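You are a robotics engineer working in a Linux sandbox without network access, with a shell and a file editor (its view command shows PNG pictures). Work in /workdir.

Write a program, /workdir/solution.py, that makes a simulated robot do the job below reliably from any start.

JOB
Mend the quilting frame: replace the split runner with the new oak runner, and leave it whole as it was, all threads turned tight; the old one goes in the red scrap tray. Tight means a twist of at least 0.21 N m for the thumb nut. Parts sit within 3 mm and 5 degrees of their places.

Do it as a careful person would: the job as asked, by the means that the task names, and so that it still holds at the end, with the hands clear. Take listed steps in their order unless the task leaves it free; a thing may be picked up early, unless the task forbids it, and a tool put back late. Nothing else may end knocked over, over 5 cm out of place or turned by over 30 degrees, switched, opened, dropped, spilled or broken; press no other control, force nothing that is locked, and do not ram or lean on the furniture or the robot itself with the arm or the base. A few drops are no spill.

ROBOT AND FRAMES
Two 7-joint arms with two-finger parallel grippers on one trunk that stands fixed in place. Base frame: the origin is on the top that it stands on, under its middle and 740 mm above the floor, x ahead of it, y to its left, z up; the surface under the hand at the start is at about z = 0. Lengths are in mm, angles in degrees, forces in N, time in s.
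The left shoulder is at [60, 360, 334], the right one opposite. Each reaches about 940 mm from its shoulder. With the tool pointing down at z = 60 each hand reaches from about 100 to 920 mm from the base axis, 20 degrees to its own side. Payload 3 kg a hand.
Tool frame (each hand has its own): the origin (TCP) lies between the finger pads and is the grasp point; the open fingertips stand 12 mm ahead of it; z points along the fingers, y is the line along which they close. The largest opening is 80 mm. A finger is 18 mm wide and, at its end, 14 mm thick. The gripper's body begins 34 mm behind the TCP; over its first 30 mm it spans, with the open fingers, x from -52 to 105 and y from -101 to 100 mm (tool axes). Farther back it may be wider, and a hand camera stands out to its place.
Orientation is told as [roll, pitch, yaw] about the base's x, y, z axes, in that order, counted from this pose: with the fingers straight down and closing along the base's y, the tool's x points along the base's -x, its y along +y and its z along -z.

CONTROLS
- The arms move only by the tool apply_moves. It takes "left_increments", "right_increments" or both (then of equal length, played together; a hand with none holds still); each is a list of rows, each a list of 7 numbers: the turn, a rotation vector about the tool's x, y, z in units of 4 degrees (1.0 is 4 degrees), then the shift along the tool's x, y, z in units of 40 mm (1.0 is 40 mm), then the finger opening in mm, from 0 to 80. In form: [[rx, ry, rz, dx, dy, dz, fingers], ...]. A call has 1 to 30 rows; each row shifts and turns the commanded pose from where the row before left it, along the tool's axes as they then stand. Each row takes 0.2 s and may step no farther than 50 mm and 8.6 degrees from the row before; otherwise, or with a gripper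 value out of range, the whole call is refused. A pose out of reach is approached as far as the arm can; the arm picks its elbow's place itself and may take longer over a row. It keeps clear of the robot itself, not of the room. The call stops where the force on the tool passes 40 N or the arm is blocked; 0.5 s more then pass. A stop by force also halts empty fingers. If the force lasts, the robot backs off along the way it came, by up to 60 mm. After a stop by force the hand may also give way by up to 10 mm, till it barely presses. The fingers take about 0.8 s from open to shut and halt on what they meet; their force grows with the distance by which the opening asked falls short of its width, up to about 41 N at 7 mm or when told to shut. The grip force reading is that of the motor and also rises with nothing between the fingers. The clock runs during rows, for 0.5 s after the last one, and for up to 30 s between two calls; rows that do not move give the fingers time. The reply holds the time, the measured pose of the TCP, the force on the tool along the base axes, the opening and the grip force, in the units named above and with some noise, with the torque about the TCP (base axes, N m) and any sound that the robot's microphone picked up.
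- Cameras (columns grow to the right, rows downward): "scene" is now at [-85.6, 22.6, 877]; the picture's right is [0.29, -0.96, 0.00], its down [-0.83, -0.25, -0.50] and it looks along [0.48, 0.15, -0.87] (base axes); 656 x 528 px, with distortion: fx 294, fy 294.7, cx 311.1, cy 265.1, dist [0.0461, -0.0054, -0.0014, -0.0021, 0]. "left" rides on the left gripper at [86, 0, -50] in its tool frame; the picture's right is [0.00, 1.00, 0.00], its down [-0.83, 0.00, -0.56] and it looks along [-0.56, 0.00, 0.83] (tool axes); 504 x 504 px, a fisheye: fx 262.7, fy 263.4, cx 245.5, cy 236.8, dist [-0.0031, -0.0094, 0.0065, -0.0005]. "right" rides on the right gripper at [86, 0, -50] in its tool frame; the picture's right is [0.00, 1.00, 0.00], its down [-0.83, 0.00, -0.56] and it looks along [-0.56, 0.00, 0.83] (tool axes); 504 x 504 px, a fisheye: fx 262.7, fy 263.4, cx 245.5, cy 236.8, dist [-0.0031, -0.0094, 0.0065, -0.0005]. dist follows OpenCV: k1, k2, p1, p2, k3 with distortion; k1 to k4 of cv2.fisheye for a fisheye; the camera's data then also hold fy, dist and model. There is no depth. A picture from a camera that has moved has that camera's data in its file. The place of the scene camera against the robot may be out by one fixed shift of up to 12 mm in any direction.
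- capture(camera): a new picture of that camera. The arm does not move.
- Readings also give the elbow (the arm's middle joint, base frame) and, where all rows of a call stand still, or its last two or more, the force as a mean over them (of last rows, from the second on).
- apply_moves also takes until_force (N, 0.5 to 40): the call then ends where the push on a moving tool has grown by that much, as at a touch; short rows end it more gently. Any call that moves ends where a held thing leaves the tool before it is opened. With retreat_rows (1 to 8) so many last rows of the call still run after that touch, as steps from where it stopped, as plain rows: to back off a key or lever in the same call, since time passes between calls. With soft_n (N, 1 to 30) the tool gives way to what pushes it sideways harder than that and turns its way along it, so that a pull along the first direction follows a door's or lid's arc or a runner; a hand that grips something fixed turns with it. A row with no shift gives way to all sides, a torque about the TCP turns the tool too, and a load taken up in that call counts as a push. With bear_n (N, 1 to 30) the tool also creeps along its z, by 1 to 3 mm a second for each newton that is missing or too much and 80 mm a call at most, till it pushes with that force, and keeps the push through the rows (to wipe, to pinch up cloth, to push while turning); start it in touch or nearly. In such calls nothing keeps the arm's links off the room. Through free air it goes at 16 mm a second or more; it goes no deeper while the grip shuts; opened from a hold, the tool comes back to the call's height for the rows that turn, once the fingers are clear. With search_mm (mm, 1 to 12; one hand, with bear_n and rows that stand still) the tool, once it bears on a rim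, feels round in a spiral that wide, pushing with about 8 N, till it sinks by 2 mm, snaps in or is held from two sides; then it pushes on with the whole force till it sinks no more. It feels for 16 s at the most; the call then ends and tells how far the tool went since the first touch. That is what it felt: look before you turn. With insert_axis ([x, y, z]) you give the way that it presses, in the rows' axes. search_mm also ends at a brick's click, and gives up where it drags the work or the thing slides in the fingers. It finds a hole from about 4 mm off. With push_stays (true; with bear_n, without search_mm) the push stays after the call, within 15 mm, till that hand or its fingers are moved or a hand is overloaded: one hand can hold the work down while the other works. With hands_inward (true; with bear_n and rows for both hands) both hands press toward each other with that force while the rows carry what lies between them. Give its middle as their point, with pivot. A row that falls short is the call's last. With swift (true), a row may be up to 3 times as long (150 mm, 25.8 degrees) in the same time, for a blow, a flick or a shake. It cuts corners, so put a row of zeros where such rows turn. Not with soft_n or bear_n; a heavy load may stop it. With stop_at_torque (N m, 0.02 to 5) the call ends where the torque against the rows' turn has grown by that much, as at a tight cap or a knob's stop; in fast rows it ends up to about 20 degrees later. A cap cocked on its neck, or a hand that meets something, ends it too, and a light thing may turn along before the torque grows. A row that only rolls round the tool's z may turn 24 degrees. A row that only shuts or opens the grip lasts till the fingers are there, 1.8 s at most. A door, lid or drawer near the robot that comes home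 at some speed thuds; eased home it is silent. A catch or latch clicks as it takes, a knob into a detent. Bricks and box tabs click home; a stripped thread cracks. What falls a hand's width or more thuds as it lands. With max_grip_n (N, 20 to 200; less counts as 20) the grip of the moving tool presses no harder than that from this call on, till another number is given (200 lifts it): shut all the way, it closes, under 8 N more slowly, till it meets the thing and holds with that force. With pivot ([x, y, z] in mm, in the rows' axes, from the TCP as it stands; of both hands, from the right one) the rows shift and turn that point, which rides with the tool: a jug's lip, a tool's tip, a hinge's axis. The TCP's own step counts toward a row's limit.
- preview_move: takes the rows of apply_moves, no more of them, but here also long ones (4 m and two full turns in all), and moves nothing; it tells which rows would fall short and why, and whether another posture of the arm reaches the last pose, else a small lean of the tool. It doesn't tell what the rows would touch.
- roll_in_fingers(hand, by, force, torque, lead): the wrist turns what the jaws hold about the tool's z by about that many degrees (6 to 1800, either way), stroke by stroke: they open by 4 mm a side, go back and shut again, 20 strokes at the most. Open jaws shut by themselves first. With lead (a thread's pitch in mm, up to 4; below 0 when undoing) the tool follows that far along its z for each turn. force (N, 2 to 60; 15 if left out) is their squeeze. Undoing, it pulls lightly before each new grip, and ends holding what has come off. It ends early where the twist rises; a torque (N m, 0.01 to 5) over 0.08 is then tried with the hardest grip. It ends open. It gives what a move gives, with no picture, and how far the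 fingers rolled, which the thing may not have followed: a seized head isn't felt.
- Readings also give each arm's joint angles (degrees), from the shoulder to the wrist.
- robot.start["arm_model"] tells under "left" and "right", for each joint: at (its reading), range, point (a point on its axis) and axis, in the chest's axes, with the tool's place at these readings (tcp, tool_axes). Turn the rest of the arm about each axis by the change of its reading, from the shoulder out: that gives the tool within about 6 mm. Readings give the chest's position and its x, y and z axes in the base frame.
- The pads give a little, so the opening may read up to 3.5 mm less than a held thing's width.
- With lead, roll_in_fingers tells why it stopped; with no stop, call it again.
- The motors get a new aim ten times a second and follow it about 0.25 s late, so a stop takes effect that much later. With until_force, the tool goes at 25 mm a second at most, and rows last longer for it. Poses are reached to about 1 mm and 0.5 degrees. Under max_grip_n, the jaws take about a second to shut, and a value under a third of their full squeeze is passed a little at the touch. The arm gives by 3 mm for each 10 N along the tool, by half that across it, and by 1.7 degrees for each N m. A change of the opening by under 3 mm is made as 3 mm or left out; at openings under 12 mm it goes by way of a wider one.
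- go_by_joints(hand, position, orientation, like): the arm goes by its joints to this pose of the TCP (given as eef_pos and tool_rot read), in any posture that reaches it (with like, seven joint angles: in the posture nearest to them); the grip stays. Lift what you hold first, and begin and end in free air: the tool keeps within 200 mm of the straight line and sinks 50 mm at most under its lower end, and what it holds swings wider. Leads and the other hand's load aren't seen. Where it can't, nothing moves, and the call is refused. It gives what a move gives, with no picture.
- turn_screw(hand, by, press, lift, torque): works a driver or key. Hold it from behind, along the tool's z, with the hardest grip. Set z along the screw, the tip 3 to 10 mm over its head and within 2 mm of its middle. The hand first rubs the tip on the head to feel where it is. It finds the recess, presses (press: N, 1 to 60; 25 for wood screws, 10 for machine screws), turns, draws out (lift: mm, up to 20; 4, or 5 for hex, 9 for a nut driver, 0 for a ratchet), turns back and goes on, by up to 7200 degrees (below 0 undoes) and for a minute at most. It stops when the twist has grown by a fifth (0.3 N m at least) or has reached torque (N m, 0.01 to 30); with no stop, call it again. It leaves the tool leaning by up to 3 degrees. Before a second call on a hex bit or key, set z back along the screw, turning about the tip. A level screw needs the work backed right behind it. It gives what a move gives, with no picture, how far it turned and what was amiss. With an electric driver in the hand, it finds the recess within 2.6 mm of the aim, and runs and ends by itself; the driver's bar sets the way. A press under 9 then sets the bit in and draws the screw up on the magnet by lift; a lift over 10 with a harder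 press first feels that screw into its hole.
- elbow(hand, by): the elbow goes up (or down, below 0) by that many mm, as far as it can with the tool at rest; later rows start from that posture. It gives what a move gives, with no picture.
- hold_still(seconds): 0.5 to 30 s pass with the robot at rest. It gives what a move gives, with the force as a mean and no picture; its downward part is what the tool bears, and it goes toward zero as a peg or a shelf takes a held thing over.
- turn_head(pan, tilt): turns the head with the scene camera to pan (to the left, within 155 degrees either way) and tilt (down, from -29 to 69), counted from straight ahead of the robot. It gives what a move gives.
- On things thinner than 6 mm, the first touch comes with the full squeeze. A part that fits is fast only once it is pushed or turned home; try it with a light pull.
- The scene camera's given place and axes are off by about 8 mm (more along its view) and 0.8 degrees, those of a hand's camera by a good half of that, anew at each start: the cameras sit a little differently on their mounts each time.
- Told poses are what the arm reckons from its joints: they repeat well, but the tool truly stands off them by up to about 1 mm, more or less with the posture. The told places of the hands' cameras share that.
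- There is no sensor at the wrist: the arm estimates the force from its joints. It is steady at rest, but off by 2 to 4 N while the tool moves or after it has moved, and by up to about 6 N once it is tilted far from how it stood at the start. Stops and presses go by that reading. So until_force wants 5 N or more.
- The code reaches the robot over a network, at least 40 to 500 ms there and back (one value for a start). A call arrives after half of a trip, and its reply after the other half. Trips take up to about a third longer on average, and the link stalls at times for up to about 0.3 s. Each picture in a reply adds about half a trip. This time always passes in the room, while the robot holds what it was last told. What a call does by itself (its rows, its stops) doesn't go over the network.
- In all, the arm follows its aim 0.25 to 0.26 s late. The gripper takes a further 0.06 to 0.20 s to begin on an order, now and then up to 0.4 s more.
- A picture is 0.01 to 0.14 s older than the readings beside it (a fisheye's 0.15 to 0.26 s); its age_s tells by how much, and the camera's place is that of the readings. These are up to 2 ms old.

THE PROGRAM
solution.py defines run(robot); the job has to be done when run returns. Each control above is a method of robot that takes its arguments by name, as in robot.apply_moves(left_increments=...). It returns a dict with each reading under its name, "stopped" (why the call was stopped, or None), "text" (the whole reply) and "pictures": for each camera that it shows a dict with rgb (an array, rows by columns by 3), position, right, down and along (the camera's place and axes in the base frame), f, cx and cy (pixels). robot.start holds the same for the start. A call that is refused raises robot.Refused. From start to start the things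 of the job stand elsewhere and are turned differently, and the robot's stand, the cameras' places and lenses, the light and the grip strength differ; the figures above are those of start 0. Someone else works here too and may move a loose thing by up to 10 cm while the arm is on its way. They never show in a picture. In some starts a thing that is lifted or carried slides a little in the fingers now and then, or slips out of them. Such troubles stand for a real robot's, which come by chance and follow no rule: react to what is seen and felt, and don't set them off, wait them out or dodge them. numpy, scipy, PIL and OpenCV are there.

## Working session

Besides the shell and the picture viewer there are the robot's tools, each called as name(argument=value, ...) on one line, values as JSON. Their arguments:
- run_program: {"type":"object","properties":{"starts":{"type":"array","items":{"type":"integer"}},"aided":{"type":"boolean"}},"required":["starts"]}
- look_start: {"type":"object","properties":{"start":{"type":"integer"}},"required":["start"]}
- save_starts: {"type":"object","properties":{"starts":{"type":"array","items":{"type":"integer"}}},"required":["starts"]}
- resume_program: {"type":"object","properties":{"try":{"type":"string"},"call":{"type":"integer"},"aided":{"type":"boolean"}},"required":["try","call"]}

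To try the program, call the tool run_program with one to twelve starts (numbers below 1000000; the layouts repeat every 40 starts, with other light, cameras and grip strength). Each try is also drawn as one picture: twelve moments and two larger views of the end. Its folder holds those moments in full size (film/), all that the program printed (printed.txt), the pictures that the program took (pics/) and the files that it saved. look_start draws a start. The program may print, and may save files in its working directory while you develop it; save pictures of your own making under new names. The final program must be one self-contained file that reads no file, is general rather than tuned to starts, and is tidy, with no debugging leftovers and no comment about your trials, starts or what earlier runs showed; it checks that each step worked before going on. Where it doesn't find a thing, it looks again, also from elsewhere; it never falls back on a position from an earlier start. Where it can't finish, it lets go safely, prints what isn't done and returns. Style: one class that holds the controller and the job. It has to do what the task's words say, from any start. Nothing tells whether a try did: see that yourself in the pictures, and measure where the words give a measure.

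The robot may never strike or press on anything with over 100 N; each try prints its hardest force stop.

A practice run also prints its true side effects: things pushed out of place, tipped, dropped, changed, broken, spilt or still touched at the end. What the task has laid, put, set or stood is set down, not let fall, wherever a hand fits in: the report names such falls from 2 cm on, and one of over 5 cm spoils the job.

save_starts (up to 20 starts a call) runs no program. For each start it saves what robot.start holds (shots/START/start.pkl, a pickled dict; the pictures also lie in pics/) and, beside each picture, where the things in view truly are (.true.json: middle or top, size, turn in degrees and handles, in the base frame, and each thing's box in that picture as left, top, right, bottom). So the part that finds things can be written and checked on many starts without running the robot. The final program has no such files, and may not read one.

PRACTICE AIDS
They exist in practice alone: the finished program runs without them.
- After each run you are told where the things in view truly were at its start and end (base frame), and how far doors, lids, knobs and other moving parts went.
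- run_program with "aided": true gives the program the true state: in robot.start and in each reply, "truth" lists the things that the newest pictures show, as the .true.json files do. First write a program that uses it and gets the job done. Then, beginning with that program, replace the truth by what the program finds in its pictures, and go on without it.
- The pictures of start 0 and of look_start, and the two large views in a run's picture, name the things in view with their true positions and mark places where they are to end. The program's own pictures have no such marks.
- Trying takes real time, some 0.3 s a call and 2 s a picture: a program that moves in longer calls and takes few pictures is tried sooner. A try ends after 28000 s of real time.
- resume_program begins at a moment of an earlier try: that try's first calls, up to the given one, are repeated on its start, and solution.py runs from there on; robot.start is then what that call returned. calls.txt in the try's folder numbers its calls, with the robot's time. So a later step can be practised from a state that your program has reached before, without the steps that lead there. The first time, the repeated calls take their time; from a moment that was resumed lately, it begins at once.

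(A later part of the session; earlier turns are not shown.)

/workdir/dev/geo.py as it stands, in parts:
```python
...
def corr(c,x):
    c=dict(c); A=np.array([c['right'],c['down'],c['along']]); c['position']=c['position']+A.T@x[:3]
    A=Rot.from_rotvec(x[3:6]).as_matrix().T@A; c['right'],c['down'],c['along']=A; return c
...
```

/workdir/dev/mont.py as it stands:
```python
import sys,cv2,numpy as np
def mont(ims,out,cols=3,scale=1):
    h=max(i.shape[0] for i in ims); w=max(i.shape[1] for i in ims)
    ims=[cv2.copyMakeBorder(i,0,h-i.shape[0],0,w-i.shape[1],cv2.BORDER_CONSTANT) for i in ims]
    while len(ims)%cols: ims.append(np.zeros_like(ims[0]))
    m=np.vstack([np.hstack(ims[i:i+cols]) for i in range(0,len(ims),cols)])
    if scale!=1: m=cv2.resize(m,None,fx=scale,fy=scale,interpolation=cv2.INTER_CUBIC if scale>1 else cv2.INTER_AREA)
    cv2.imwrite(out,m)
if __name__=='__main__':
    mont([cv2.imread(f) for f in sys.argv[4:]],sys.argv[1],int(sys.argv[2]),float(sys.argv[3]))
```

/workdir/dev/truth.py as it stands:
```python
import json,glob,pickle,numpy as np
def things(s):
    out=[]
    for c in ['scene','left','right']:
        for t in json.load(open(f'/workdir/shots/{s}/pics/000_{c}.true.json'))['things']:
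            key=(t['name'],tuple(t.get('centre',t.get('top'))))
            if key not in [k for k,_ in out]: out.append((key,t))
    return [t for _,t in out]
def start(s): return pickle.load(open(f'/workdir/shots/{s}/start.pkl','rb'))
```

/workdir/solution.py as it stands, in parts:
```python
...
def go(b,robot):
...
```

View /workdir/dev/m.png

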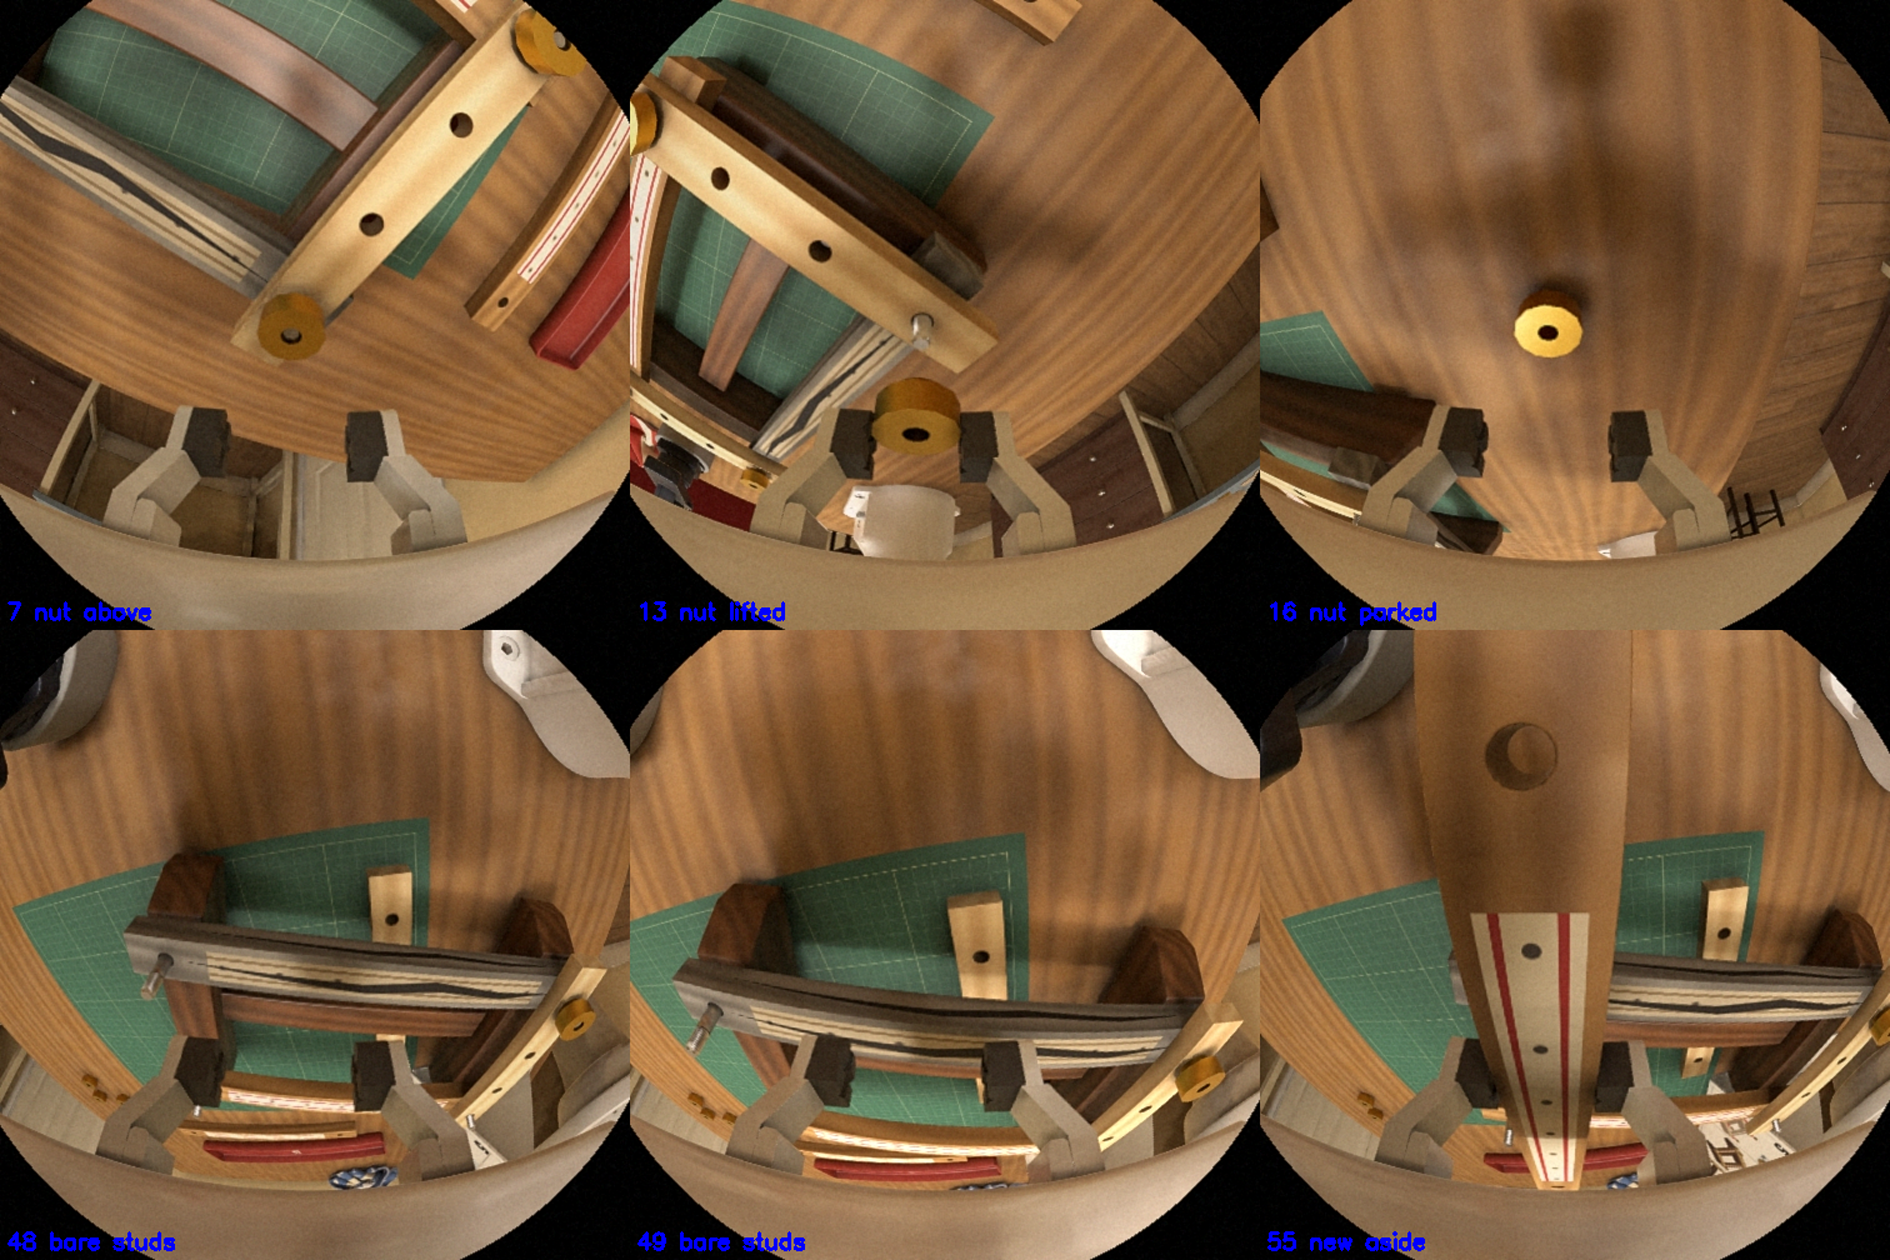

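```bash
mkdir -p /workdir/dev/src; cd /workdir/dev; cat > src/a_vision.py <<'E'
"""Mends the quilting frame: exchanges its split runner for the new oak one.

Lengths are in mm and angles in degrees. A pose is a 4 x 4 matrix. A part's origin is the middle
of its underside, with x along its length. A hand's origin is the TCP, with z up the wrist, y along
the closing line of the fingers and the camera on the side of -x.
"""
from itertools import product
from types import SimpleNamespace

import cv2
import numpy as np
from scipy.spatial.transform import Rotation

SIDES = (1, -1)
STUD_X, STUD_Y = 125.0, 78.0
FOOT_TOP, RUNNER_TOP, STRETCHER_TOP, STUD_TOP = 50.0, 68.0, 82.0, 96.0


# ---------------------------------------------------------------- poses

def pose(x=0.0, y=0.0, z=0.0, yaw=0.0, pitch=0.0, roll=0.0):
    matrix = np.eye(4)
    matrix[:3, :3] = Rotation.from_euler('xyz', [roll, pitch, yaw], degrees=True).as_matrix()
    matrix[:3, 3] = x, y, z
    return matrix


def nudge(change):
    """The pose of a shift and a rotation vector, given as six numbers."""
    matrix = np.eye(4)
    matrix[:3, :3] = cv2.Rodrigues(np.radians(np.asarray(change[3:6], float)))[0]
    matrix[:3, 3] = change[:3]
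    return matrix


def difference(first, second):
    """The six numbers of the nudge that takes the first pose to the second."""
    step = np.linalg.inv(first) @ second
    return np.r_[step[:3, 3], Rotation.from_matrix(step[:3, :3]).as_rotvec(degrees=True)]


def carry(matrix, points):
    return np.asarray(points, float) @ matrix[:3, :3].T + matrix[:3, 3]


def heading(matrix):
    return np.degrees(np.arctan2(matrix[1, 0], matrix[0, 0]))


def wrap(angle, period=360.0):
    return (angle + period / 2) % period - period / 2


def unit(vectors):
    return vectors / (np.linalg.norm(vectors, axis=-1, keepdims=True) + 1e-9)


# ---------------------------------------------------------------- shapes
# An edge sample is a row: point (0:3), tangent (3:6), direction across the edge (6:9), whether
# that side is known to be the brighter one (9), distance to the next like edge (10), weight (11).

def line(start, end, across, bright=0, grain=14.0, weight=1.0):
    start, end = np.array(start, float), np.array(end, float)
    count = max(3, int(np.linalg.norm(end - start) / 5))
    points = start + np.outer((np.arange(count) + 0.5) / count, end - start)
    return np.c_[points, np.tile([*unit(end - start), *across, bright, grain, weight], (count, 1))]


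def ring(x, y, z, radius, bright=0, weight=1.0, count=14):
    angle = np.arange(count) * 2 * np.pi / count
    out = np.c_[np.cos(angle), np.sin(angle), np.zeros(count)]
    return np.c_[[x, y, z] + radius * out, np.cross([0, 0, 1], out), out,
                 np.tile([bright, 2 * radius, weight], (count, 1))]


def rectangle(half_x, half_y, z, x=0.0, **style):
    sides = [line([x - half_x, s * half_y, z], [x + half_x, s * half_y, z], [0, -s, 0], **style) for s in SIDES]
    ends = [line([x + s * half_x, -half_y, z], [x + s * half_x, half_y, z], [-s, 0, 0], **style) for s in SIDES]
    return np.vstack(sides + ends)


def solid(half_x, half_y, bottom, top, x=0.0, y=0.0, round_=False):
    """An upright box or cylinder."""
    return SimpleNamespace(middle=np.array([x, y, (bottom + top) / 2]), round=round_,
                           half=np.array([half_x, half_y, (top - bottom) / 2]))


def shape(edges, solids):
    return SimpleNamespace(edges=np.vstack(edges), solids=solids, half=solids[0].half, height=2 * solids[0].half[2])


def runner_shape(whole):
    edges = [rectangle(150, 15, 18, weight=0.4), rectangle(150, 15, 0, weight=0.2),
             rectangle(100, 10, 18, bright=1, grain=10.0)]
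    edges += [ring(s * STUD_X, 0, 18, 4.8, bright=1) for s in SIDES]
    edges += [line([-98, s * (6 + t), 18], [98, s * (6 + t), 18], [0, s * t, 0], 1, 2.0, 0.4)
              for s in SIDES for t in SIDES]
    if whole:
        edges += [ring(30.6 * k, 0, 18, 1.8, bright=1, weight=0.6, count=8) for k in range(-3, 4)]
    return shape(edges, [solid(150, 15, 0, 18)])


def stand_shape():
    edges = [line([-107, s * 15, 30], [107, s * 15, 30], [0, s, 0], weight=0.5) for s in SIDES]
    solids = [solid(107, 15, 10, 30)]
    for s in SIDES:
        edges.append(rectangle(18, 112, 0, s * STUD_X, weight=0.3))
        edges += [line([s * x, -96, FOOT_TOP], [s * x, 96, FOOT_TOP], [1, 0, 0], weight=0.5) for x in (107, 143)]
        solids += [solid(18, 96, 0, FOOT_TOP, s * STUD_X), solid(18, 112, 0, 36, s * STUD_X)]
        for t in SIDES:
            edges.append(ring(s * STUD_X, t * STUD_Y, STUD_TOP - 0.5, 3.5, weight=1.5, count=10))
            solids.append(solid(4, 4, FOOT_TOP, STUD_TOP - 1, s * STUD_X, t * STUD_Y, True))
    return shape(edges, solids)


STAND = stand_shape()
RUNNER = runner_shape(True)
SPLIT_RUNNER = runner_shape(False)
STRETCHER = shape([rectangle(112, 14, 14, bright=1), rectangle(112, 14, 0, weight=0.3)]
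                  + [ring(x, 0, 14, 4.7, bright=1, weight=1.5) for x in (-78, -26, 26, 78)], [solid(112, 14, 0, 14)])
NUT = shape([ring(0, 0, 16, 13.6, count=24), ring(0, 0, 16, 4.4, bright=1)], [solid(13.6, 13.6, 0, 16, round_=True)])
TRAY = shape([rectangle(172.5, 45, 22), rectangle(172.5, 45, 0, weight=0.5)], [solid(172.5, 45, 0, 22)])


def hand_solids(opening):
    """What of a hand stands in its own camera's view."""
    solids = [solid(44, 105, 33, 100, 8)]
    for s in SIDES:
        solids += [solid(12, 12, -14, 14, 0, s * (opening / 2 + 10)), solid(14, 24, 8, 40, 0, s * (opening / 2 + 26))]
    return solids


# ---------------------------------------------------------------- pictures

def project(view, points, camera=None):
    camera = view.camera if camera is None else camera
    x, y, z = np.moveaxis((points - camera[:3, 3]) @ camera[:3, :3], -1, 0)
    lens = view.lens
    k = lens['dist']
    if lens['model'] == 'fisheye':
        radius = np.hypot(x, y) + 1e-9
        angle = np.arctan2(radius, z)
        scale = angle * np.polyval([k[3], k[2], k[1], k[0], 1], angle ** 2) / radius
        u, v = x * scale, y * scale
    else:
        a, b = x / np.maximum(z, 1.0), y / np.maximum(z, 1.0)
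        r2 = np.minimum(a * a + b * b, 3.0)
        scale = np.polyval([k[4], k[1], k[0], 1], r2)
        u = a * scale + 2 * k[2] * a * b + k[3] * (r2 + 2 * a * a)
        v = b * scale + 2 * k[3] * a * b + k[2] * (r2 + 2 * b * b)
    return np.stack([lens['f'] * u + lens['cx'], lens['fy'] * v + lens['cy']], -1)


def view_of(picture, correction):
    told = np.eye(4)
    told[:3] = np.c_[picture['right'], picture['down'], picture['along'], picture['position']]
    image = cv2.GaussianBlur(picture['rgb'].astype(np.float32), (0, 0), 0.6)
    usable = np.zeros(image.shape[:2], np.uint8)
    usable[3:-3, 3:-3] = 1
    if picture['model'] == 'fisheye':
        v, u = np.indices(usable.shape)
        usable[np.hypot(u - picture['cx'], v - picture['cy']) > 1.08 * picture['f']] = 0
    return SimpleNamespace(lens=picture, image=image, usable=usable, told=told, camera=told @ nudge(correction),
                           blocks=[])


def sample(image, pixels, mode=cv2.INTER_LINEAR):
    return cv2.remap(image, pixels.astype(np.float32), None, mode)


def hidden(eye, points, matrix, solids, margin):
    """Which points have one of the solids between them and the eye."""
    inverse = np.linalg.inv(matrix)
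    local = carry(inverse, points)
    ray = carry(inverse, eye) - local
    ray[np.abs(ray) < 1e-6] = 1e-6
    blocked = np.zeros(len(points), bool)
    for body in solids:
        start, half = local - body.middle, body.half + margin
        first, second = (-half - start) / ray, (half - start) / ray
        enter = np.minimum(first, second).max(1).clip(0)
        leave = np.maximum(first, second).min(1).clip(None, 1)
        hit = enter < leave
        if body.round:
            nearest = np.clip(-(start * ray)[:, :2].sum(1) / (ray[:, :2] ** 2).sum(1), enter, leave)
            hit &= np.linalg.norm((start + nearest[:, None] * ray)[:, :2], axis=1) < half[0]
        blocked |= hit
    return blocked


def outline(form, eye):
    """A shape's edges, with the flanks of its cylinders as seen from the eye."""
    edges = [form.edges]
    for body in form.solids:
        if body.round:
            side = unit(np.cross(eye - body.middle, [0, 0, 1]))
            reach = [0, 0, body.half[2] - 1]
            for s in SIDES:
                flank = body.middle + s * body.half[0] * side
                edges += [line(flank - reach, flank + reach, s * side, 0, 2 * body.half[0], 1.5)]
    return np.vstack(edges)


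def moved(matrix, edges):
    return np.c_[carry(matrix, edges[:, :3]), edges[:, 3:6] @ matrix[:3, :3].T,
                 edges[:, 6:9] @ matrix[:3, :3].T, edges[:, 9:]]


def seen_edges(view, model, where):
    """The edges of a model, a list of (shape, pose), that the view can show; in the model's axes."""
    eye = view.camera[:3, 3]
    placed = [(form, where @ seat) for form, seat in model]
    found = []
    for index, (form, matrix) in enumerate(placed):
        edges = outline(form, carry(np.linalg.inv(matrix), eye))
        points = carry(matrix, edges[:, :3])
        blocked = sample(view.usable, project(view, points)[None], cv2.INTER_NEAREST)[0] == 0
        for other, (other_form, other_matrix) in enumerate(placed):
            blocked |= hidden(eye, points, other_matrix, other_form.solids, -0.3 if other == index else 0.8)
        for solids, other_matrix in view.blocks:
            blocked |= hidden(eye, points, other_matrix, solids, 0.8)
        found.append(moved(model[index][1], edges[~blocked]))
    return np.vstack(found)


def match(view, model, where, reach):
    """Looks across each edge, up to reach away, for where the picture has it."""
    edges = seen_edges(view, model, where)
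    world = moved(where, edges)
    pixels = project(view, world[:, :3])
    tangent = unit(project(view, world[:, :3] + 0.2 * world[:, 3:6]) - pixels)
    normal = tangent[:, ::-1] * [1, -1]
    across = ((project(view, world[:, :3] + 0.2 * world[:, 6:9]) - pixels) * normal).sum(1) / 0.2
    normal *= np.sign(across)[:, None]
    scale = view.lens['f'] / np.linalg.norm(world[:, :3] - view.camera[:3, 3], axis=1)
    window = np.clip(reach * scale, 1.5, 14.0)
    keep = np.abs(across) * edges[:, 10] > np.maximum(2.2, 1.2 * window)
    edges, pixels, tangent, normal, window = (a[keep] for a in (edges, pixels, tangent, normal, window))
    found = SimpleNamespace(view=view, points=edges[:, :3], normal=normal, pixels=pixels, window=window,
                            due=edges[:, 11], weight=edges[:, 11])
    if not keep.any():
        return found
    steps = np.arange(-2 * int(window.max() + 2), 2 * int(window.max() + 2) + 1) / 2
    track = pixels[:, None] + steps[:, None] * normal[:, None]
    spread = np.clip(edges[:, 10] * scale[keep] / 12, 0.3, 1.5)[:, None, None] * tangent[:, None]
    profile = sum(sample(view.image, track + k * spread, cv2.INTER_CUBIC) for k in (-1, 0, 1)) / 3
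    slope, steps = profile[:, 2:] - profile[:, :-2], steps[1:-1]
    strength = np.where(edges[:, 9:10] > 0, slope.mean(2).clip(0), np.sqrt((slope ** 2).mean(2)))
    peak = (strength[:, 1:-1] >= strength[:, :-2]) & (strength[:, 1:-1] > strength[:, 2:])
    contrast = strength / (profile[:, 1:-1].mean(2) + 25)
    nearness = (1 - (steps[1:-1] / (window[:, None] + 0.75)) ** 2).clip(0)
    merit = peak * np.sqrt(contrast[:, 1:-1]) * nearness
    rows, best = np.arange(len(edges)), merit.argmax(1) + 1
    before, at, after = (strength[rows, best + k] for k in (-1, 0, 1))
    offset = steps[best] + 0.25 * np.clip((after - before) / (2 * at - before - after + 1e-6), -1, 1)
    found.pixels = pixels + offset[:, None] * normal
    found.weight = edges[:, 11] * (merit.max(1) > 0) * np.clip((contrast[rows, best] - 0.015) / 0.06, 0, 1)
    return found


def solve(matches, where, prior, spread, correction=None):
    """Robust least squares for the pose that the matches show, and for the camera's correction if given."""
    def misfit(values):
        matrix = where @ nudge(values)
        cameras = [m.view.camera if correction is None else m.view.told @ nudge(values[6:]) for m in matches]
        return np.concatenate([((project(m.view, carry(matrix, m.points), camera) - m.pixels) * m.normal).sum(1)
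                               for m, camera in zip(matches, cameras)])

    weight, due, window = (np.concatenate([getattr(m, key) for m in matches]) for key in ('weight', 'due', 'window'))
    values = np.zeros(6) if correction is None else np.r_[np.zeros(6), correction]
    bias = np.r_[difference(prior, where), np.zeros(len(values) - 6)]
    stiffness = 1 / np.r_[spread, [6, 6, 6, 1, 1, 1]][:len(values)] ** 2
    errors = misfit(values)
    jacobian = np.array([(misfit(values + 0.01 * e) - errors) / 0.01 for e in np.eye(len(values))]).T
    for tolerance in (2.0, 1.0, 0.5, 0.3, 0.2, 0.2):
        trust = weight / (1 + (errors / (tolerance * window)) ** 2)
        normal_matrix = (jacobian.T * trust) @ jacobian + np.diag(stiffness)
        values = values - np.linalg.solve(normal_matrix, jacobian.T @ (trust * errors) + stiffness * (bias + values))
        errors = misfit(values)
    agreeing = (weight / (1 + (errors / 0.9) ** 4)).sum()
    return SimpleNamespace(pose=where @ nudge(values), correction=values[6:], score=agreeing / (due.sum() + 3),
                           support=agreeing, doubt=np.sqrt(np.diag(np.linalg.inv(normal_matrix))))


def fit(views, model, start, spread, reaches=(4, 4, 2, 2, 1, 1), prior=None):
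    """Draws a model's pose onto the edges in the views; spread is how far each of its six numbers may go."""
    result = SimpleNamespace(pose=start)
    for reach in reaches:
        matches = [match(view, model, result.pose, reach) for view in views]
        result = solve(matches, result.pose, start if prior is None else prior, spread)
    return result


def plan_view(view, middle, half, cell, z):
    """The picture as seen from straight above at height z, rows along y and columns along x; and where it is known."""
    axis = np.arange(-half, half + 1) * cell
    points = np.stack([*np.meshgrid(middle[0] + axis, middle[1] + axis), np.full((len(axis),) * 2, float(z))], -1)
    pixels = project(view, points)
    known = sample(view.usable, pixels, cv2.INTER_NEAREST) > 0
    for solids, matrix in view.blocks:
        coarse = points[::4, ::4]
        blocked = hidden(view.camera[:3, 3], coarse.reshape(-1, 3), matrix, solids, 1.0).reshape(coarse.shape[:2])
        known &= ~np.kron(blocked, np.ones((4, 4), bool))[:len(axis), :len(axis)]
    scale = view.lens['f'] / np.linalg.norm(view.camera[:3, 3] - [*middle[:2], z])
    image = cv2.GaussianBlur(view.image, (0, 0), max(0.1, 0.4 * cell * scale - 0.3))
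    return sample(image, pixels), known


def edge_channels(image, known):
    """Per cell, the way in which it gets brighter, and the doubled angle of its colour edge."""
    level = np.log(cv2.GaussianBlur(image, (0, 0), 0.7) + 25)
    dx, dy = cv2.Sobel(level, cv2.CV_32F, 1, 0) / 8, cv2.Sobel(level, cv2.CV_32F, 0, 1) / 8
    bright = np.dstack([dx.mean(2), dy.mean(2)])
    bright /= np.sqrt((bright ** 2).sum(2, keepdims=True) + 0.07 ** 2)
    doubled = np.dstack([(dx * dx - dy * dy).mean(2), (2 * dx * dy).mean(2)])
    doubled /= (dx * dx + dy * dy).mean(2, keepdims=True) + 0.05 ** 2
    return np.dstack([bright, doubled]) * known[..., None]


def search(view, model, middle, radius, yaws, cell, count=3):
    """The likeliest level poses of a model within radius of middle, at middle's height."""
    overhead = SimpleNamespace(edges=[])
    for form, seat in model:
        edges = moved(seat, form.edges)
        edges = edges[(edges[:, 10] >= 1.5 * cell) & (edges[:, 11] >= 0.4)]
        for other_form, other_seat in model:
            edges = edges[~hidden(np.array([0, 0, 1e5]), edges[:, :3], other_seat, other_form.solids, -0.3)]
        overhead.edges.append(edges)
    edges = np.vstack(overhead.edges)
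    border, half = int(np.linalg.norm(edges[:, :2], axis=1).max() / cell + 2), int(radius / cell)
    levels, level_of = np.unique(edges[:, 2], return_inverse=True)
    channels = [edge_channels(*plan_view(view, middle, half + border, cell, middle[2] + z)) for z in levels]
    size = cv2.getOptimalDFTSize(2 * (half + border) + 1)
    padding = ((0, size - len(channels[0])),) * 2
    spectra = {(level, k): cv2.dft(np.pad(channels[level][..., k].astype(np.float32), padding))
               for level in range(len(levels)) for k in range(4)}
    best = np.full((2 * half + 1,) * 2, -np.inf)
    best_yaw = np.zeros_like(best)
    for yaw in yaws:
        turned = moved(pose(yaw=yaw), edges)
        column, row = (np.round(turned[:, :2] / cell).astype(int) + border).T
        nx, ny, signed = turned[:, 6], turned[:, 7], turned[:, 9]
        wanted = np.c_[nx * signed, ny * signed, (nx * nx - ny * ny) * (1 - signed), 2 * nx * ny * (1 - signed)]
        total = np.zeros((size, size), np.float32)
        for (level, k), spectrum in spectra.items():
            amount = wanted[:, k] * turned[:, 11] * (level_of == level)
            if amount.any():
                kernel = np.zeros((size, size), np.float32)
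                np.add.at(kernel, (row, column), amount)
                total += cv2.mulSpectrums(spectrum, cv2.dft(kernel), 0, conjB=True)
        score = cv2.idft(total, flags=cv2.DFT_REAL_OUTPUT | cv2.DFT_SCALE)[:len(best), :len(best)]
        best_yaw[score > best] = yaw
        best = np.maximum(best, score)
    found = []
    rows, columns = np.indices(best.shape)
    for _ in range(count):
        row, column = np.unravel_index(best.argmax(), best.shape)
        found.append(pose(middle[0] + (column - half) * cell, middle[1] + (row - half) * cell, middle[2],
                          best_yaw[row, column]))
        search.scores.append(best[row, column] / edges[:, 11].sum())
        best[np.hypot(rows - row, columns - column) * cell < 15] = -np.inf
    return found
search.scores = []
E
cat > t_scene.py <<'E'
import sys,time
exec(open('src/a_vision.py').read())
from truth import things,start
FRAME=[(STAND,pose()),(RUNNER,pose(0,78,50)),(SPLIT_RUNNER,pose(0,-78,50))]+[(STRETCHER,pose(s*125,0,68,90)) for s in SIDES]+[(NUT,pose(s*125,t*78,82)) for s in SIDES for t in SIDES]
for s in map(int,sys.argv[1:]) if len(sys.argv)>1 else range(40):
    T=things(s); f=lambda n:[t for t in T if t['name']==n]
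    st=f('frame stand')[0]; c=np.array(st['centre'][:2])
    nr=max(f('oak runner'),key=lambda t:np.hypot(*(np.array(t['centre'][:2])-c))); tr=f('red scrap tray')[0]
    v=view_of(start(s)['pictures']['scene'],np.zeros(6)); line_=f'{s:2d} '
    t0=time.time()
    for name,model,t,dy in (('F',FRAME,st,0),('R',[(RUNNER,pose())],nr,0),('T',[(TRAY,pose())],tr,90)):
        search.scores=[]
        C=search(v,model,[450,100,0],450,np.arange(0,180,3),4,3)
        line_+=f' | {name} '
        for c,sc in zip(C,search.scores):
            r=fit([v],model,c,[20,20,5,.5,.5,5],(6,4,4)); e=np.hypot(*(r.pose[:2,3]-t['centre'][:2]))
            line_+=f"{'*' if e<30 else ' '}{sc:.2f}/{r.score:.2f} "+(f"({e:.0f},{wrap(heading(r.pose)-t['yaw']-dy,180):.1f}) " if e<30 else '')
    print(line_,f'{time.time()-t0:.1f}s',flush=True)
E
python3 t_scene.py
```

```text
 0  | F *0.52/0.76 (13,0.4) *0.33/0.49 (13,-0.3) *0.29/0.45 (28,-0.1)  | R *0.78/0.72 (15,0.7)  0.67/0.66  0.66/0.67  | T *0.60/0.70 (16,0.7) *0.55/0.66 (26,0.3) *0.52/0.66 (16,0.7)  1.6s
 1  | F *0.49/0.79 (6,-0.3) *0.29/0.46 (21,-1.5) *0.27/0.52 (10,-0.1)  | R *0.82/0.86 (6,-0.1)  0.71/0.50  0.68/0.50  | T *0.66/0.85 (8,-1.0) *0.53/0.76 (7,-1.0)  0.53/0.69  1.3s
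 2  | F *0.52/0.77 (9,-1.1) *0.36/0.48 (17,-1.2) *0.32/0.47 (19,-2.1)  | R *0.79/0.86 (2,-1.0)  0.70/0.62  0.67/0.57  | T *0.64/0.84 (0,-2.0) *0.53/0.76 (14,-2.0) *0.52/0.74 (12,-2.1)  1.1s
 3  | F *0.64/0.79 (20,0.0) *0.28/0.47 (18,0.1)  0.26/0.42  | R *0.87/0.92 (20,0.5)  0.70/0.61 *0.68/0.74 (23,0.5)  | T *0.69/0.90 (22,0.1) *0.63/0.79 (20,0.0) *0.58/0.81 (24,0.1)  1.1s
 4  | F *0.57/0.80 (9,-0.2) *0.31/0.43 (16,-0.6) *0.30/0.47 (21,-0.5)  | R *0.82/0.80 (10,-0.7)  0.70/0.58  0.66/0.66  | T *0.64/0.81 (14,-0.4)  0.54/0.72 *0.51/0.72 (19,-0.5)  1.1s
 5  | F *0.49/0.61 (21,1.1)  0.23/0.37  0.21/0.33  | R *0.79/0.72 (17,1.3)  0.66/0.66  0.65/0.57  | T *0.59/0.77 (19,0.3) *0.50/0.67 (10,0.3)  0.46/0.52  1.1s
 6  | F *0.59/0.76 (11,-0.8) *0.30/0.41 (28,-1.2) *0.27/0.44 (12,-1.1)  | R *0.78/0.90 (8,-0.2)  0.70/0.45 *0.64/0.65 (20,-0.1)  | T *0.66/0.86 (9,-1.4) *0.55/0.75 (29,-1.4) *0.54/0.74 (15,-1.4)  1.2s
 7  | F *0.44/0.78 (14,-0.2)  0.34/0.50 *0.27/0.43 (12,0.3)  | R *0.79/0.77 (19,-0.3)  0.69/0.61  0.65/0.59  | T *0.65/0.72 (16,-0.4)  0.62/0.71 *0.52/0.68 (15,-0.3)  1.4s
 8  | F *0.61/0.81 (3,-0.2) *0.31/0.51 (16,-0.1)  0.29/0.45  | R *0.83/0.83 (2,0.3)  0.71/0.60 *0.65/0.62 (22,0.3)  | T *0.73/0.93 (4,0.8) *0.61/0.77 (30,0.7) *0.60/0.84 (7,0.7)  1.5s
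 9  | F *0.70/0.79 (21,0.7)  0.32/0.48  0.31/0.43  | R *0.81/0.87 (26,1.0)  0.70/0.69  0.66/0.74  | T *0.67/0.90 (24,0.6)  0.54/0.77 *0.52/0.80 (26,0.6)  1.5s
10  | F *0.59/0.78 (22,0.5)  0.29/0.49  0.26/0.49  | R *0.82/0.75 (19,0.4)  0.66/0.74 *0.65/0.58 (10,0.4)  | T *0.56/0.85 (20,0.1)  0.48/0.76 *0.47/0.71 (21,0.1)  1.5s
11  | F *0.65/0.75 (27,0.1)  0.29/0.35  0.27/0.39  | R  0.79/0.76  0.70/0.54  0.66/0.48  | T  0.65/0.74  0.57/0.65  0.54/0.64  1.4s
12  | F *0.65/0.75 (24,-1.1)  0.29/0.38  0.28/0.39  | R *0.80/0.90 (24,-1.1)  0.69/0.54  0.65/0.70  | T *0.69/0.90 (25,-1.4)  0.59/0.74  0.56/0.80  1.2s
13  | F *0.60/0.76 (6,1.1) *0.31/0.43 (22,1.5) *0.29/0.38 (13,0.8)  | R *0.84/0.76 (5,0.9)  0.70/0.63 *0.66/0.59 (22,1.1)  | T *0.72/0.88 (1,1.0) *0.63/0.72 (24,1.1) *0.57/0.69 (24,1.1)  1.2s
14  | F *0.60/0.76 (20,0.0)  0.34/0.43  0.29/0.38  | R *0.83/0.78 (20,0.5)  0.67/0.55  0.66/0.52  | T *0.68/0.82 (24,-0.2)  0.59/0.78  0.56/0.58  1.4s
15  | F *0.62/0.80 (25,-0.2) *0.30/0.44 (13,-0.6)  0.28/0.40  | R *0.86/0.78 (27,-0.2)  0.72/0.44  0.67/0.64  | T  0.70/0.90  0.56/0.73  0.55/0.74  1.2s
16  | F *0.64/0.75 (18,-0.5)  0.30/0.40 *0.28/0.40 (9,-0.9)  | R *0.84/0.76 (17,-0.6)  0.69/0.56  0.65/0.58  | T *0.69/0.85 (19,-1.2)  0.65/0.74 *0.62/0.78 (11,-1.2)  1.2s
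17  | F *0.49/0.76 (21,-0.1)  0.30/0.39 *0.26/0.36 (9,-0.8)  | R *0.81/0.71 (28,-0.3)  0.69/0.55  0.68/0.55  | T *0.65/0.79 (27,-0.3)  0.65/0.72  0.56/0.59  1.1sTraceback (most recent call last):
  File "/workdir/dev/t_scene.py", line 8, in <module>
    nr=max(f('oak runner'),key=lambda t:np.hypot(*(np.array(t['centre'][:2])-c))); tr=f('red scrap tray')[0]
                                                                                      ~~~~~~~~~~~~~~~~~~~^^^
IndexError: list index out of range
```

```bash
cd /workdir/dev; sed -i "s/tr=f('red scrap tray')\[0\]/tr=f('scrap tray')[0]; tr['centre']=tr['top']/; s/e<30/e<45/g" t_scene.py; python3 t_scene.py $(seq 18 39)
cat > viz.py <<'E'
import cv2,numpy as np
def overlay(ns,view,model,where,sc=2,reach=1,txt=''):
    im=cv2.resize(np.ascontiguousarray(view.lens['rgb'][:,:,::-1]),None,fx=sc,fy=sc,interpolation=cv2.INTER_CUBIC)
    m=ns['match'](view,model,where,reach); p=ns['project'](view,ns['carry'](where,m.points)); e=((p-m.pixels)*m.normal).sum(1)
    for a,ee,w,d in zip(p,e,m.weight,m.due):
        col=(0,255,0) if abs(ee)<.6 and w>.3*d else (0,0,255) if w>.3*d else (255,128,0)
        cv2.circle(im,tuple(np.round(((a+.5)*sc-.5)*16).astype(int)),16,col,-1,cv2.LINE_AA,4)
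    cv2.putText(im,txt,(5,im.shape[0]-8),0,.6,(0,255,255),2)
    return im
E
cat > t_cal.py <<'E'
import sys,time,pickle
exec(open('src/a_vision.py').read())
from viz import overlay
from mont import mont
np.set_printoptions(precision=2,suppress=True,linewidth=200)
FRAME=[(STAND,pose()),(RUNNER,pose(0,78,50)),(SPLIT_RUNNER,pose(0,-78,50))]+[(STRETCHER,pose(s*125,0,68,90)) for s in SIDES]+[(NUT,pose(s*125,t*78,82)) for s in SIDES for t in SIDES]
def hview(o,corr,h='right'):
    v=view_of(o['pictures'][h],corr); r=o[h+'_tool_rot']; v.hand=pose(*o[h+'_eef_pos'],r[2],r[1],r[0]); v.blocks=[(hand_solids(o[h+'_grip_width']),v.hand)]; return v
def calib(run,tag='calib'):
    S=pickle.load(open(f'../runs/{run}/shots.pkl','rb'))
    O=[o for c,t,o in S if t==tag]
    T=[t for t in (O[0]['truth']['things'] if isinstance(O[0]['truth'],dict) else O[0]['truth']) if t['name']=='frame stand'][0]
    V=[hview(o,np.zeros(6)) for o in O]; M=[]
    for v in V:
        t0=time.time()
        c=search(v,FRAME,[T['centre'][0]+20,T['centre'][1]-30,0],120,T['yaw']+np.arange(-31,30,2.5),3,1)[0]
        r=fit([v],FRAME,c,[10,10,8,1,1,5],(5,5,3,3,2,1,1)); M.append(match(v,FRAME,r.pose,1))
        print(r.pose[:3,3],round(heading(r.pose),2),difference(pose(yaw=heading(r.pose)),r.pose)[3:5],round(r.score,2),round(search.scores[-1],2),round(time.time()-t0,2))
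    P=pose(*r.pose[:2,3],0,heading(r.pose)); corr=np.zeros(6); W=P
    for it in range(5):
        if it==2:
            for v in V: v.camera=v.told@nudge(corr)
        if it>=2: M=[match(v,FRAME,W,1) for v in V]
        else:
            for m in M: m.window=m.window*(4 if it==0 else .25)
        r=solve(M,W,P,[30,30,1,.05,.05,5],corr); W,corr=r.pose,r.correction
        for v in V: v.camera=v.told@nudge(corr)
        print(it,W[:3,3],round(heading(W),2),corr,round(r.score,2))
    print(T['centre'],T['yaw'],r.doubt)
    for v in V:
        r=fit([v],FRAME,W,[3,3,1,.05,.05,2],(2,1,1)); print('  single',difference(W,r.pose),round(r.score,2))
    return S,V,W,corr
if __name__=='__main__':
    for run in ('006_start2','007_start2','007_start22'):
        S,V,W,corr=calib(run)
    mont([overlay(globals(),v,FRAME,W) for v in (V[0],V[3])],'m.png',2)
E
python3 t_cal.py
```

```text
18  | F *0.62/0.75 (28,-0.9)  0.31/0.47  0.26/0.34  | R *0.83/0.73 (19,-0.2) *0.65/0.54 (39,-0.4)  0.63/0.69  | T *0.58/0.80 (12,-1.0) *0.52/0.70 (30,-1.0) *0.48/0.76 (4,-1.1)  1.2s
19  | F *0.58/0.75 (19,-0.2)  0.31/0.40  0.29/0.41  | R *0.84/0.76 (16,0.2)  0.71/0.44 *0.64/0.57 (33,0.3)  | T *0.69/0.86 (16,-0.3) *0.61/0.79 (12,-0.2) *0.59/0.75 (29,-0.2)  1.1s
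20  | F *0.61/0.75 (9,0.4)  0.33/0.46 *0.26/0.43 (36,0.1)  | R *0.76/0.69 (6,0.6)  0.65/0.64 *0.62/0.49 (22,0.9)  | T *0.63/0.77 (6,1.1) *0.54/0.72 (17,0.6) *0.53/0.64 (27,1.0)  1.1s
21  | F *0.63/0.79 (28,-0.4) *0.29/0.46 (26,-0.5) *0.28/0.48 (39,-0.7)  | R *0.84/0.83 (28,-0.1)  0.69/0.56 *0.65/0.67 (23,-0.4)  | T *0.64/0.88 (25,-0.6)  0.53/0.71 *0.53/0.71 (23,-0.6)  1.2s
22  | F *0.63/0.76 (7,0.3) *0.33/0.39 (8,0.2) *0.30/0.35 (27,0.3)  | R *0.84/0.76 (9,-0.1)  0.68/0.56 *0.65/0.58 (22,-0.1)  | T *0.68/0.86 (12,-0.7) *0.56/0.69 (26,-0.9) *0.54/0.76 (13,-0.7)  1.2s
23  | F *0.61/0.74 (17,-0.2)  0.35/0.43  0.29/0.39  | R *0.84/0.77 (17,-0.8)  0.69/0.57 *0.65/0.60 (9,-0.8)  | T *0.75/0.87 (19,-0.8) *0.61/0.72 (10,-0.8)  0.58/0.70  1.1s
24  | F *0.59/0.77 (9,1.3) *0.31/0.43 (18,1.3) *0.29/0.38 (21,1.5)  | R *0.79/0.90 (15,1.2)  0.70/0.57 *0.65/0.69 (19,1.2)  | T *0.67/0.92 (12,1.4) *0.59/0.80 (30,1.4) *0.55/0.78 (29,1.4)  1.2s
25  | F *0.56/0.80 (1,0.1) *0.35/0.46 (16,0.3) *0.30/0.44 (16,0.5)  | R *0.82/0.80 (5,0.2)  0.69/0.64 *0.66/0.66 (22,0.1)  | T *0.68/0.82 (2,-0.3) *0.57/0.76 (14,-0.4) *0.56/0.71 (33,-0.5)  1.2s
26  | F *0.56/0.76 (18,-0.9) *0.32/0.45 (12,-1.3) *0.26/0.41 (30,-2.4)  | R *0.77/0.88 (17,-1.1)  0.69/0.48  0.64/0.44  | T *0.65/0.88 (20,-1.0) *0.57/0.76 (20,-1.1)  0.52/0.70  1.1s
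27  | F *0.57/0.79 (6,-0.2) *0.31/0.44 (15,-0.2) *0.28/0.37 (21,-2.1)  | R  0.68/0.50  0.64/0.55  0.60/0.48  | T *0.61/0.79 (5,-0.1) *0.50/0.63 (33,0.0) *0.49/0.70 (10,0.1)  1.2s
28  | F *0.67/0.76 (3,-0.8)  0.30/0.41  0.30/0.39  | R *0.81/0.92 (10,0.1)  0.67/0.59 *0.65/0.71 (27,0.0)  | T *0.71/0.87 (9,-0.3) *0.60/0.73 (22,-0.3) *0.55/0.76 (22,-0.3)  1.2s
29  | F *0.58/0.78 (17,0.5) *0.37/0.50 (21,0.4) *0.29/0.47 (26,0.4)  | R *0.83/0.91 (17,0.8)  0.74/0.45  0.69/0.49  | T *0.74/0.91 (17,-0.3) *0.61/0.84 (28,-0.3) *0.59/0.73 (23,-0.1)  1.2s
30  | F *0.64/0.77 (10,-0.3)  0.30/0.41 *0.29/0.42 (42,-0.1)  | R *0.85/0.89 (12,-0.3)  0.71/0.62 *0.66/0.68 (10,-0.3)  | T *0.69/0.89 (13,-1.0) *0.61/0.76 (17,-0.9) *0.53/0.80 (21,-1.0)  1.2s
31  | F *0.63/0.78 (11,0.4)  0.29/0.43  0.28/0.42  | R *0.79/0.89 (11,0.6)  0.67/0.43 *0.64/0.68 (29,0.7)  | T *0.71/0.90 (13,0.1) *0.59/0.75 (45,-0.1) *0.57/0.80 (21,0.0)  1.2s
32  | F *0.61/0.79 (21,-0.3) *0.28/0.43 (8,-0.3)  0.28/0.44  | R *0.83/0.81 (22,0.7)  0.70/0.61 *0.63/0.65 (8,0.5)  | T *0.75/0.89 (21,0.5) *0.61/0.81 (15,0.6) *0.61/0.74 (25,0.5)  1.2s
33  | F *0.58/0.79 (13,-0.2) *0.32/0.50 (11,-0.3) *0.27/0.45 (37,-0.3)  | R *0.81/0.87 (23,0.2)  0.71/0.64 *0.67/0.68 (34,0.3)  | T *0.75/0.94 (22,-0.4)  0.60/0.80 *0.58/0.78 (31,-0.4)  1.3s
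34  | F *0.56/0.76 (22,-0.8) *0.34/0.44 (6,-0.7) *0.27/0.41 (38,-0.0)  | R *0.81/0.88 (22,-0.6)  0.70/0.62  0.64/0.45  | T *0.66/0.89 (24,-0.1) *0.57/0.82 (26,-0.2)  0.54/0.72  1.2s
35  | F *0.58/0.78 (5,-1.1) *0.34/0.47 (19,-0.7) *0.29/0.42 (16,-3.0)  | R *0.82/0.79 (1,-0.9)  0.69/0.64 *0.64/0.63 (20,-1.7)  | T *0.67/0.86 (2,-1.0) *0.60/0.76 (19,-1.1)  0.53/0.63  1.2s
36  | F *0.51/0.76 (13,-0.6) *0.30/0.40 (31,-1.0)  0.24/0.32  | R *0.81/0.78 (23,-0.6)  0.69/0.47  0.68/0.47  | T *0.63/0.75 (27,-1.3) *0.58/0.72 (31,-1.2)  0.53/0.64  1.2s
37  | F *0.53/0.81 (5,0.5) *0.31/0.45 (20,-0.1) *0.29/0.49 (17,-0.2)  | R *0.84/0.77 (4,0.4)  0.66/0.65  0.64/0.65  | T *0.60/0.88 (3,-0.8) *0.51/0.73 (6,-0.8) *0.49/0.77 (15,-0.8)  1.2s
38  | F *0.62/0.81 (8,-0.8)  0.30/0.48  0.29/0.49  | R *0.79/0.88 (11,-0.2)  0.67/0.55 *0.66/0.75 (11,-0.2)  | T *0.71/0.93 (11,-0.4) *0.64/0.86 (25,-0.2) *0.59/0.73 (24,-0.1)  1.1s
39  | F *0.62/0.81 (11,-1.0) *0.31/0.48 (26,0.5) *0.27/0.48 (15,-1.3)  | R *0.83/0.86 (17,-1.0)  0.67/0.61 *0.64/0.71 (10,-0.9)  | T *0.73/0.93 (20,-0.7)  0.60/0.70 *0.60/0.75 (19,-0.4)  1.1sTraceback (most recent call last):
  File "/workdir/dev/t_cal.py", line 35, in <module>
    S,V,W,corr=calib(run)
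               ~~~~~^^^^^
  File "/workdir/dev/t_cal.py", line 13, in calib
    V=[hview(o,np.zeros(6)) for o in O]; M=[]
       ~~~~~^^^^^^^^^^^^^^^
  File "/workdir/dev/t_cal.py", line 8, in hview
    v=view_of(o['pictures'][h],corr); r=o[h+'_tool_rot']; v.hand=pose(*o[h+'_eef_pos'],r[2],r[1],r[0]); v.blocks=[(hand_solids(o[h+'_grip_width']),v.hand)]; return v
                                        ~^^^^^^^^^^^^^^^
KeyError: 'right_tool_rot'
```

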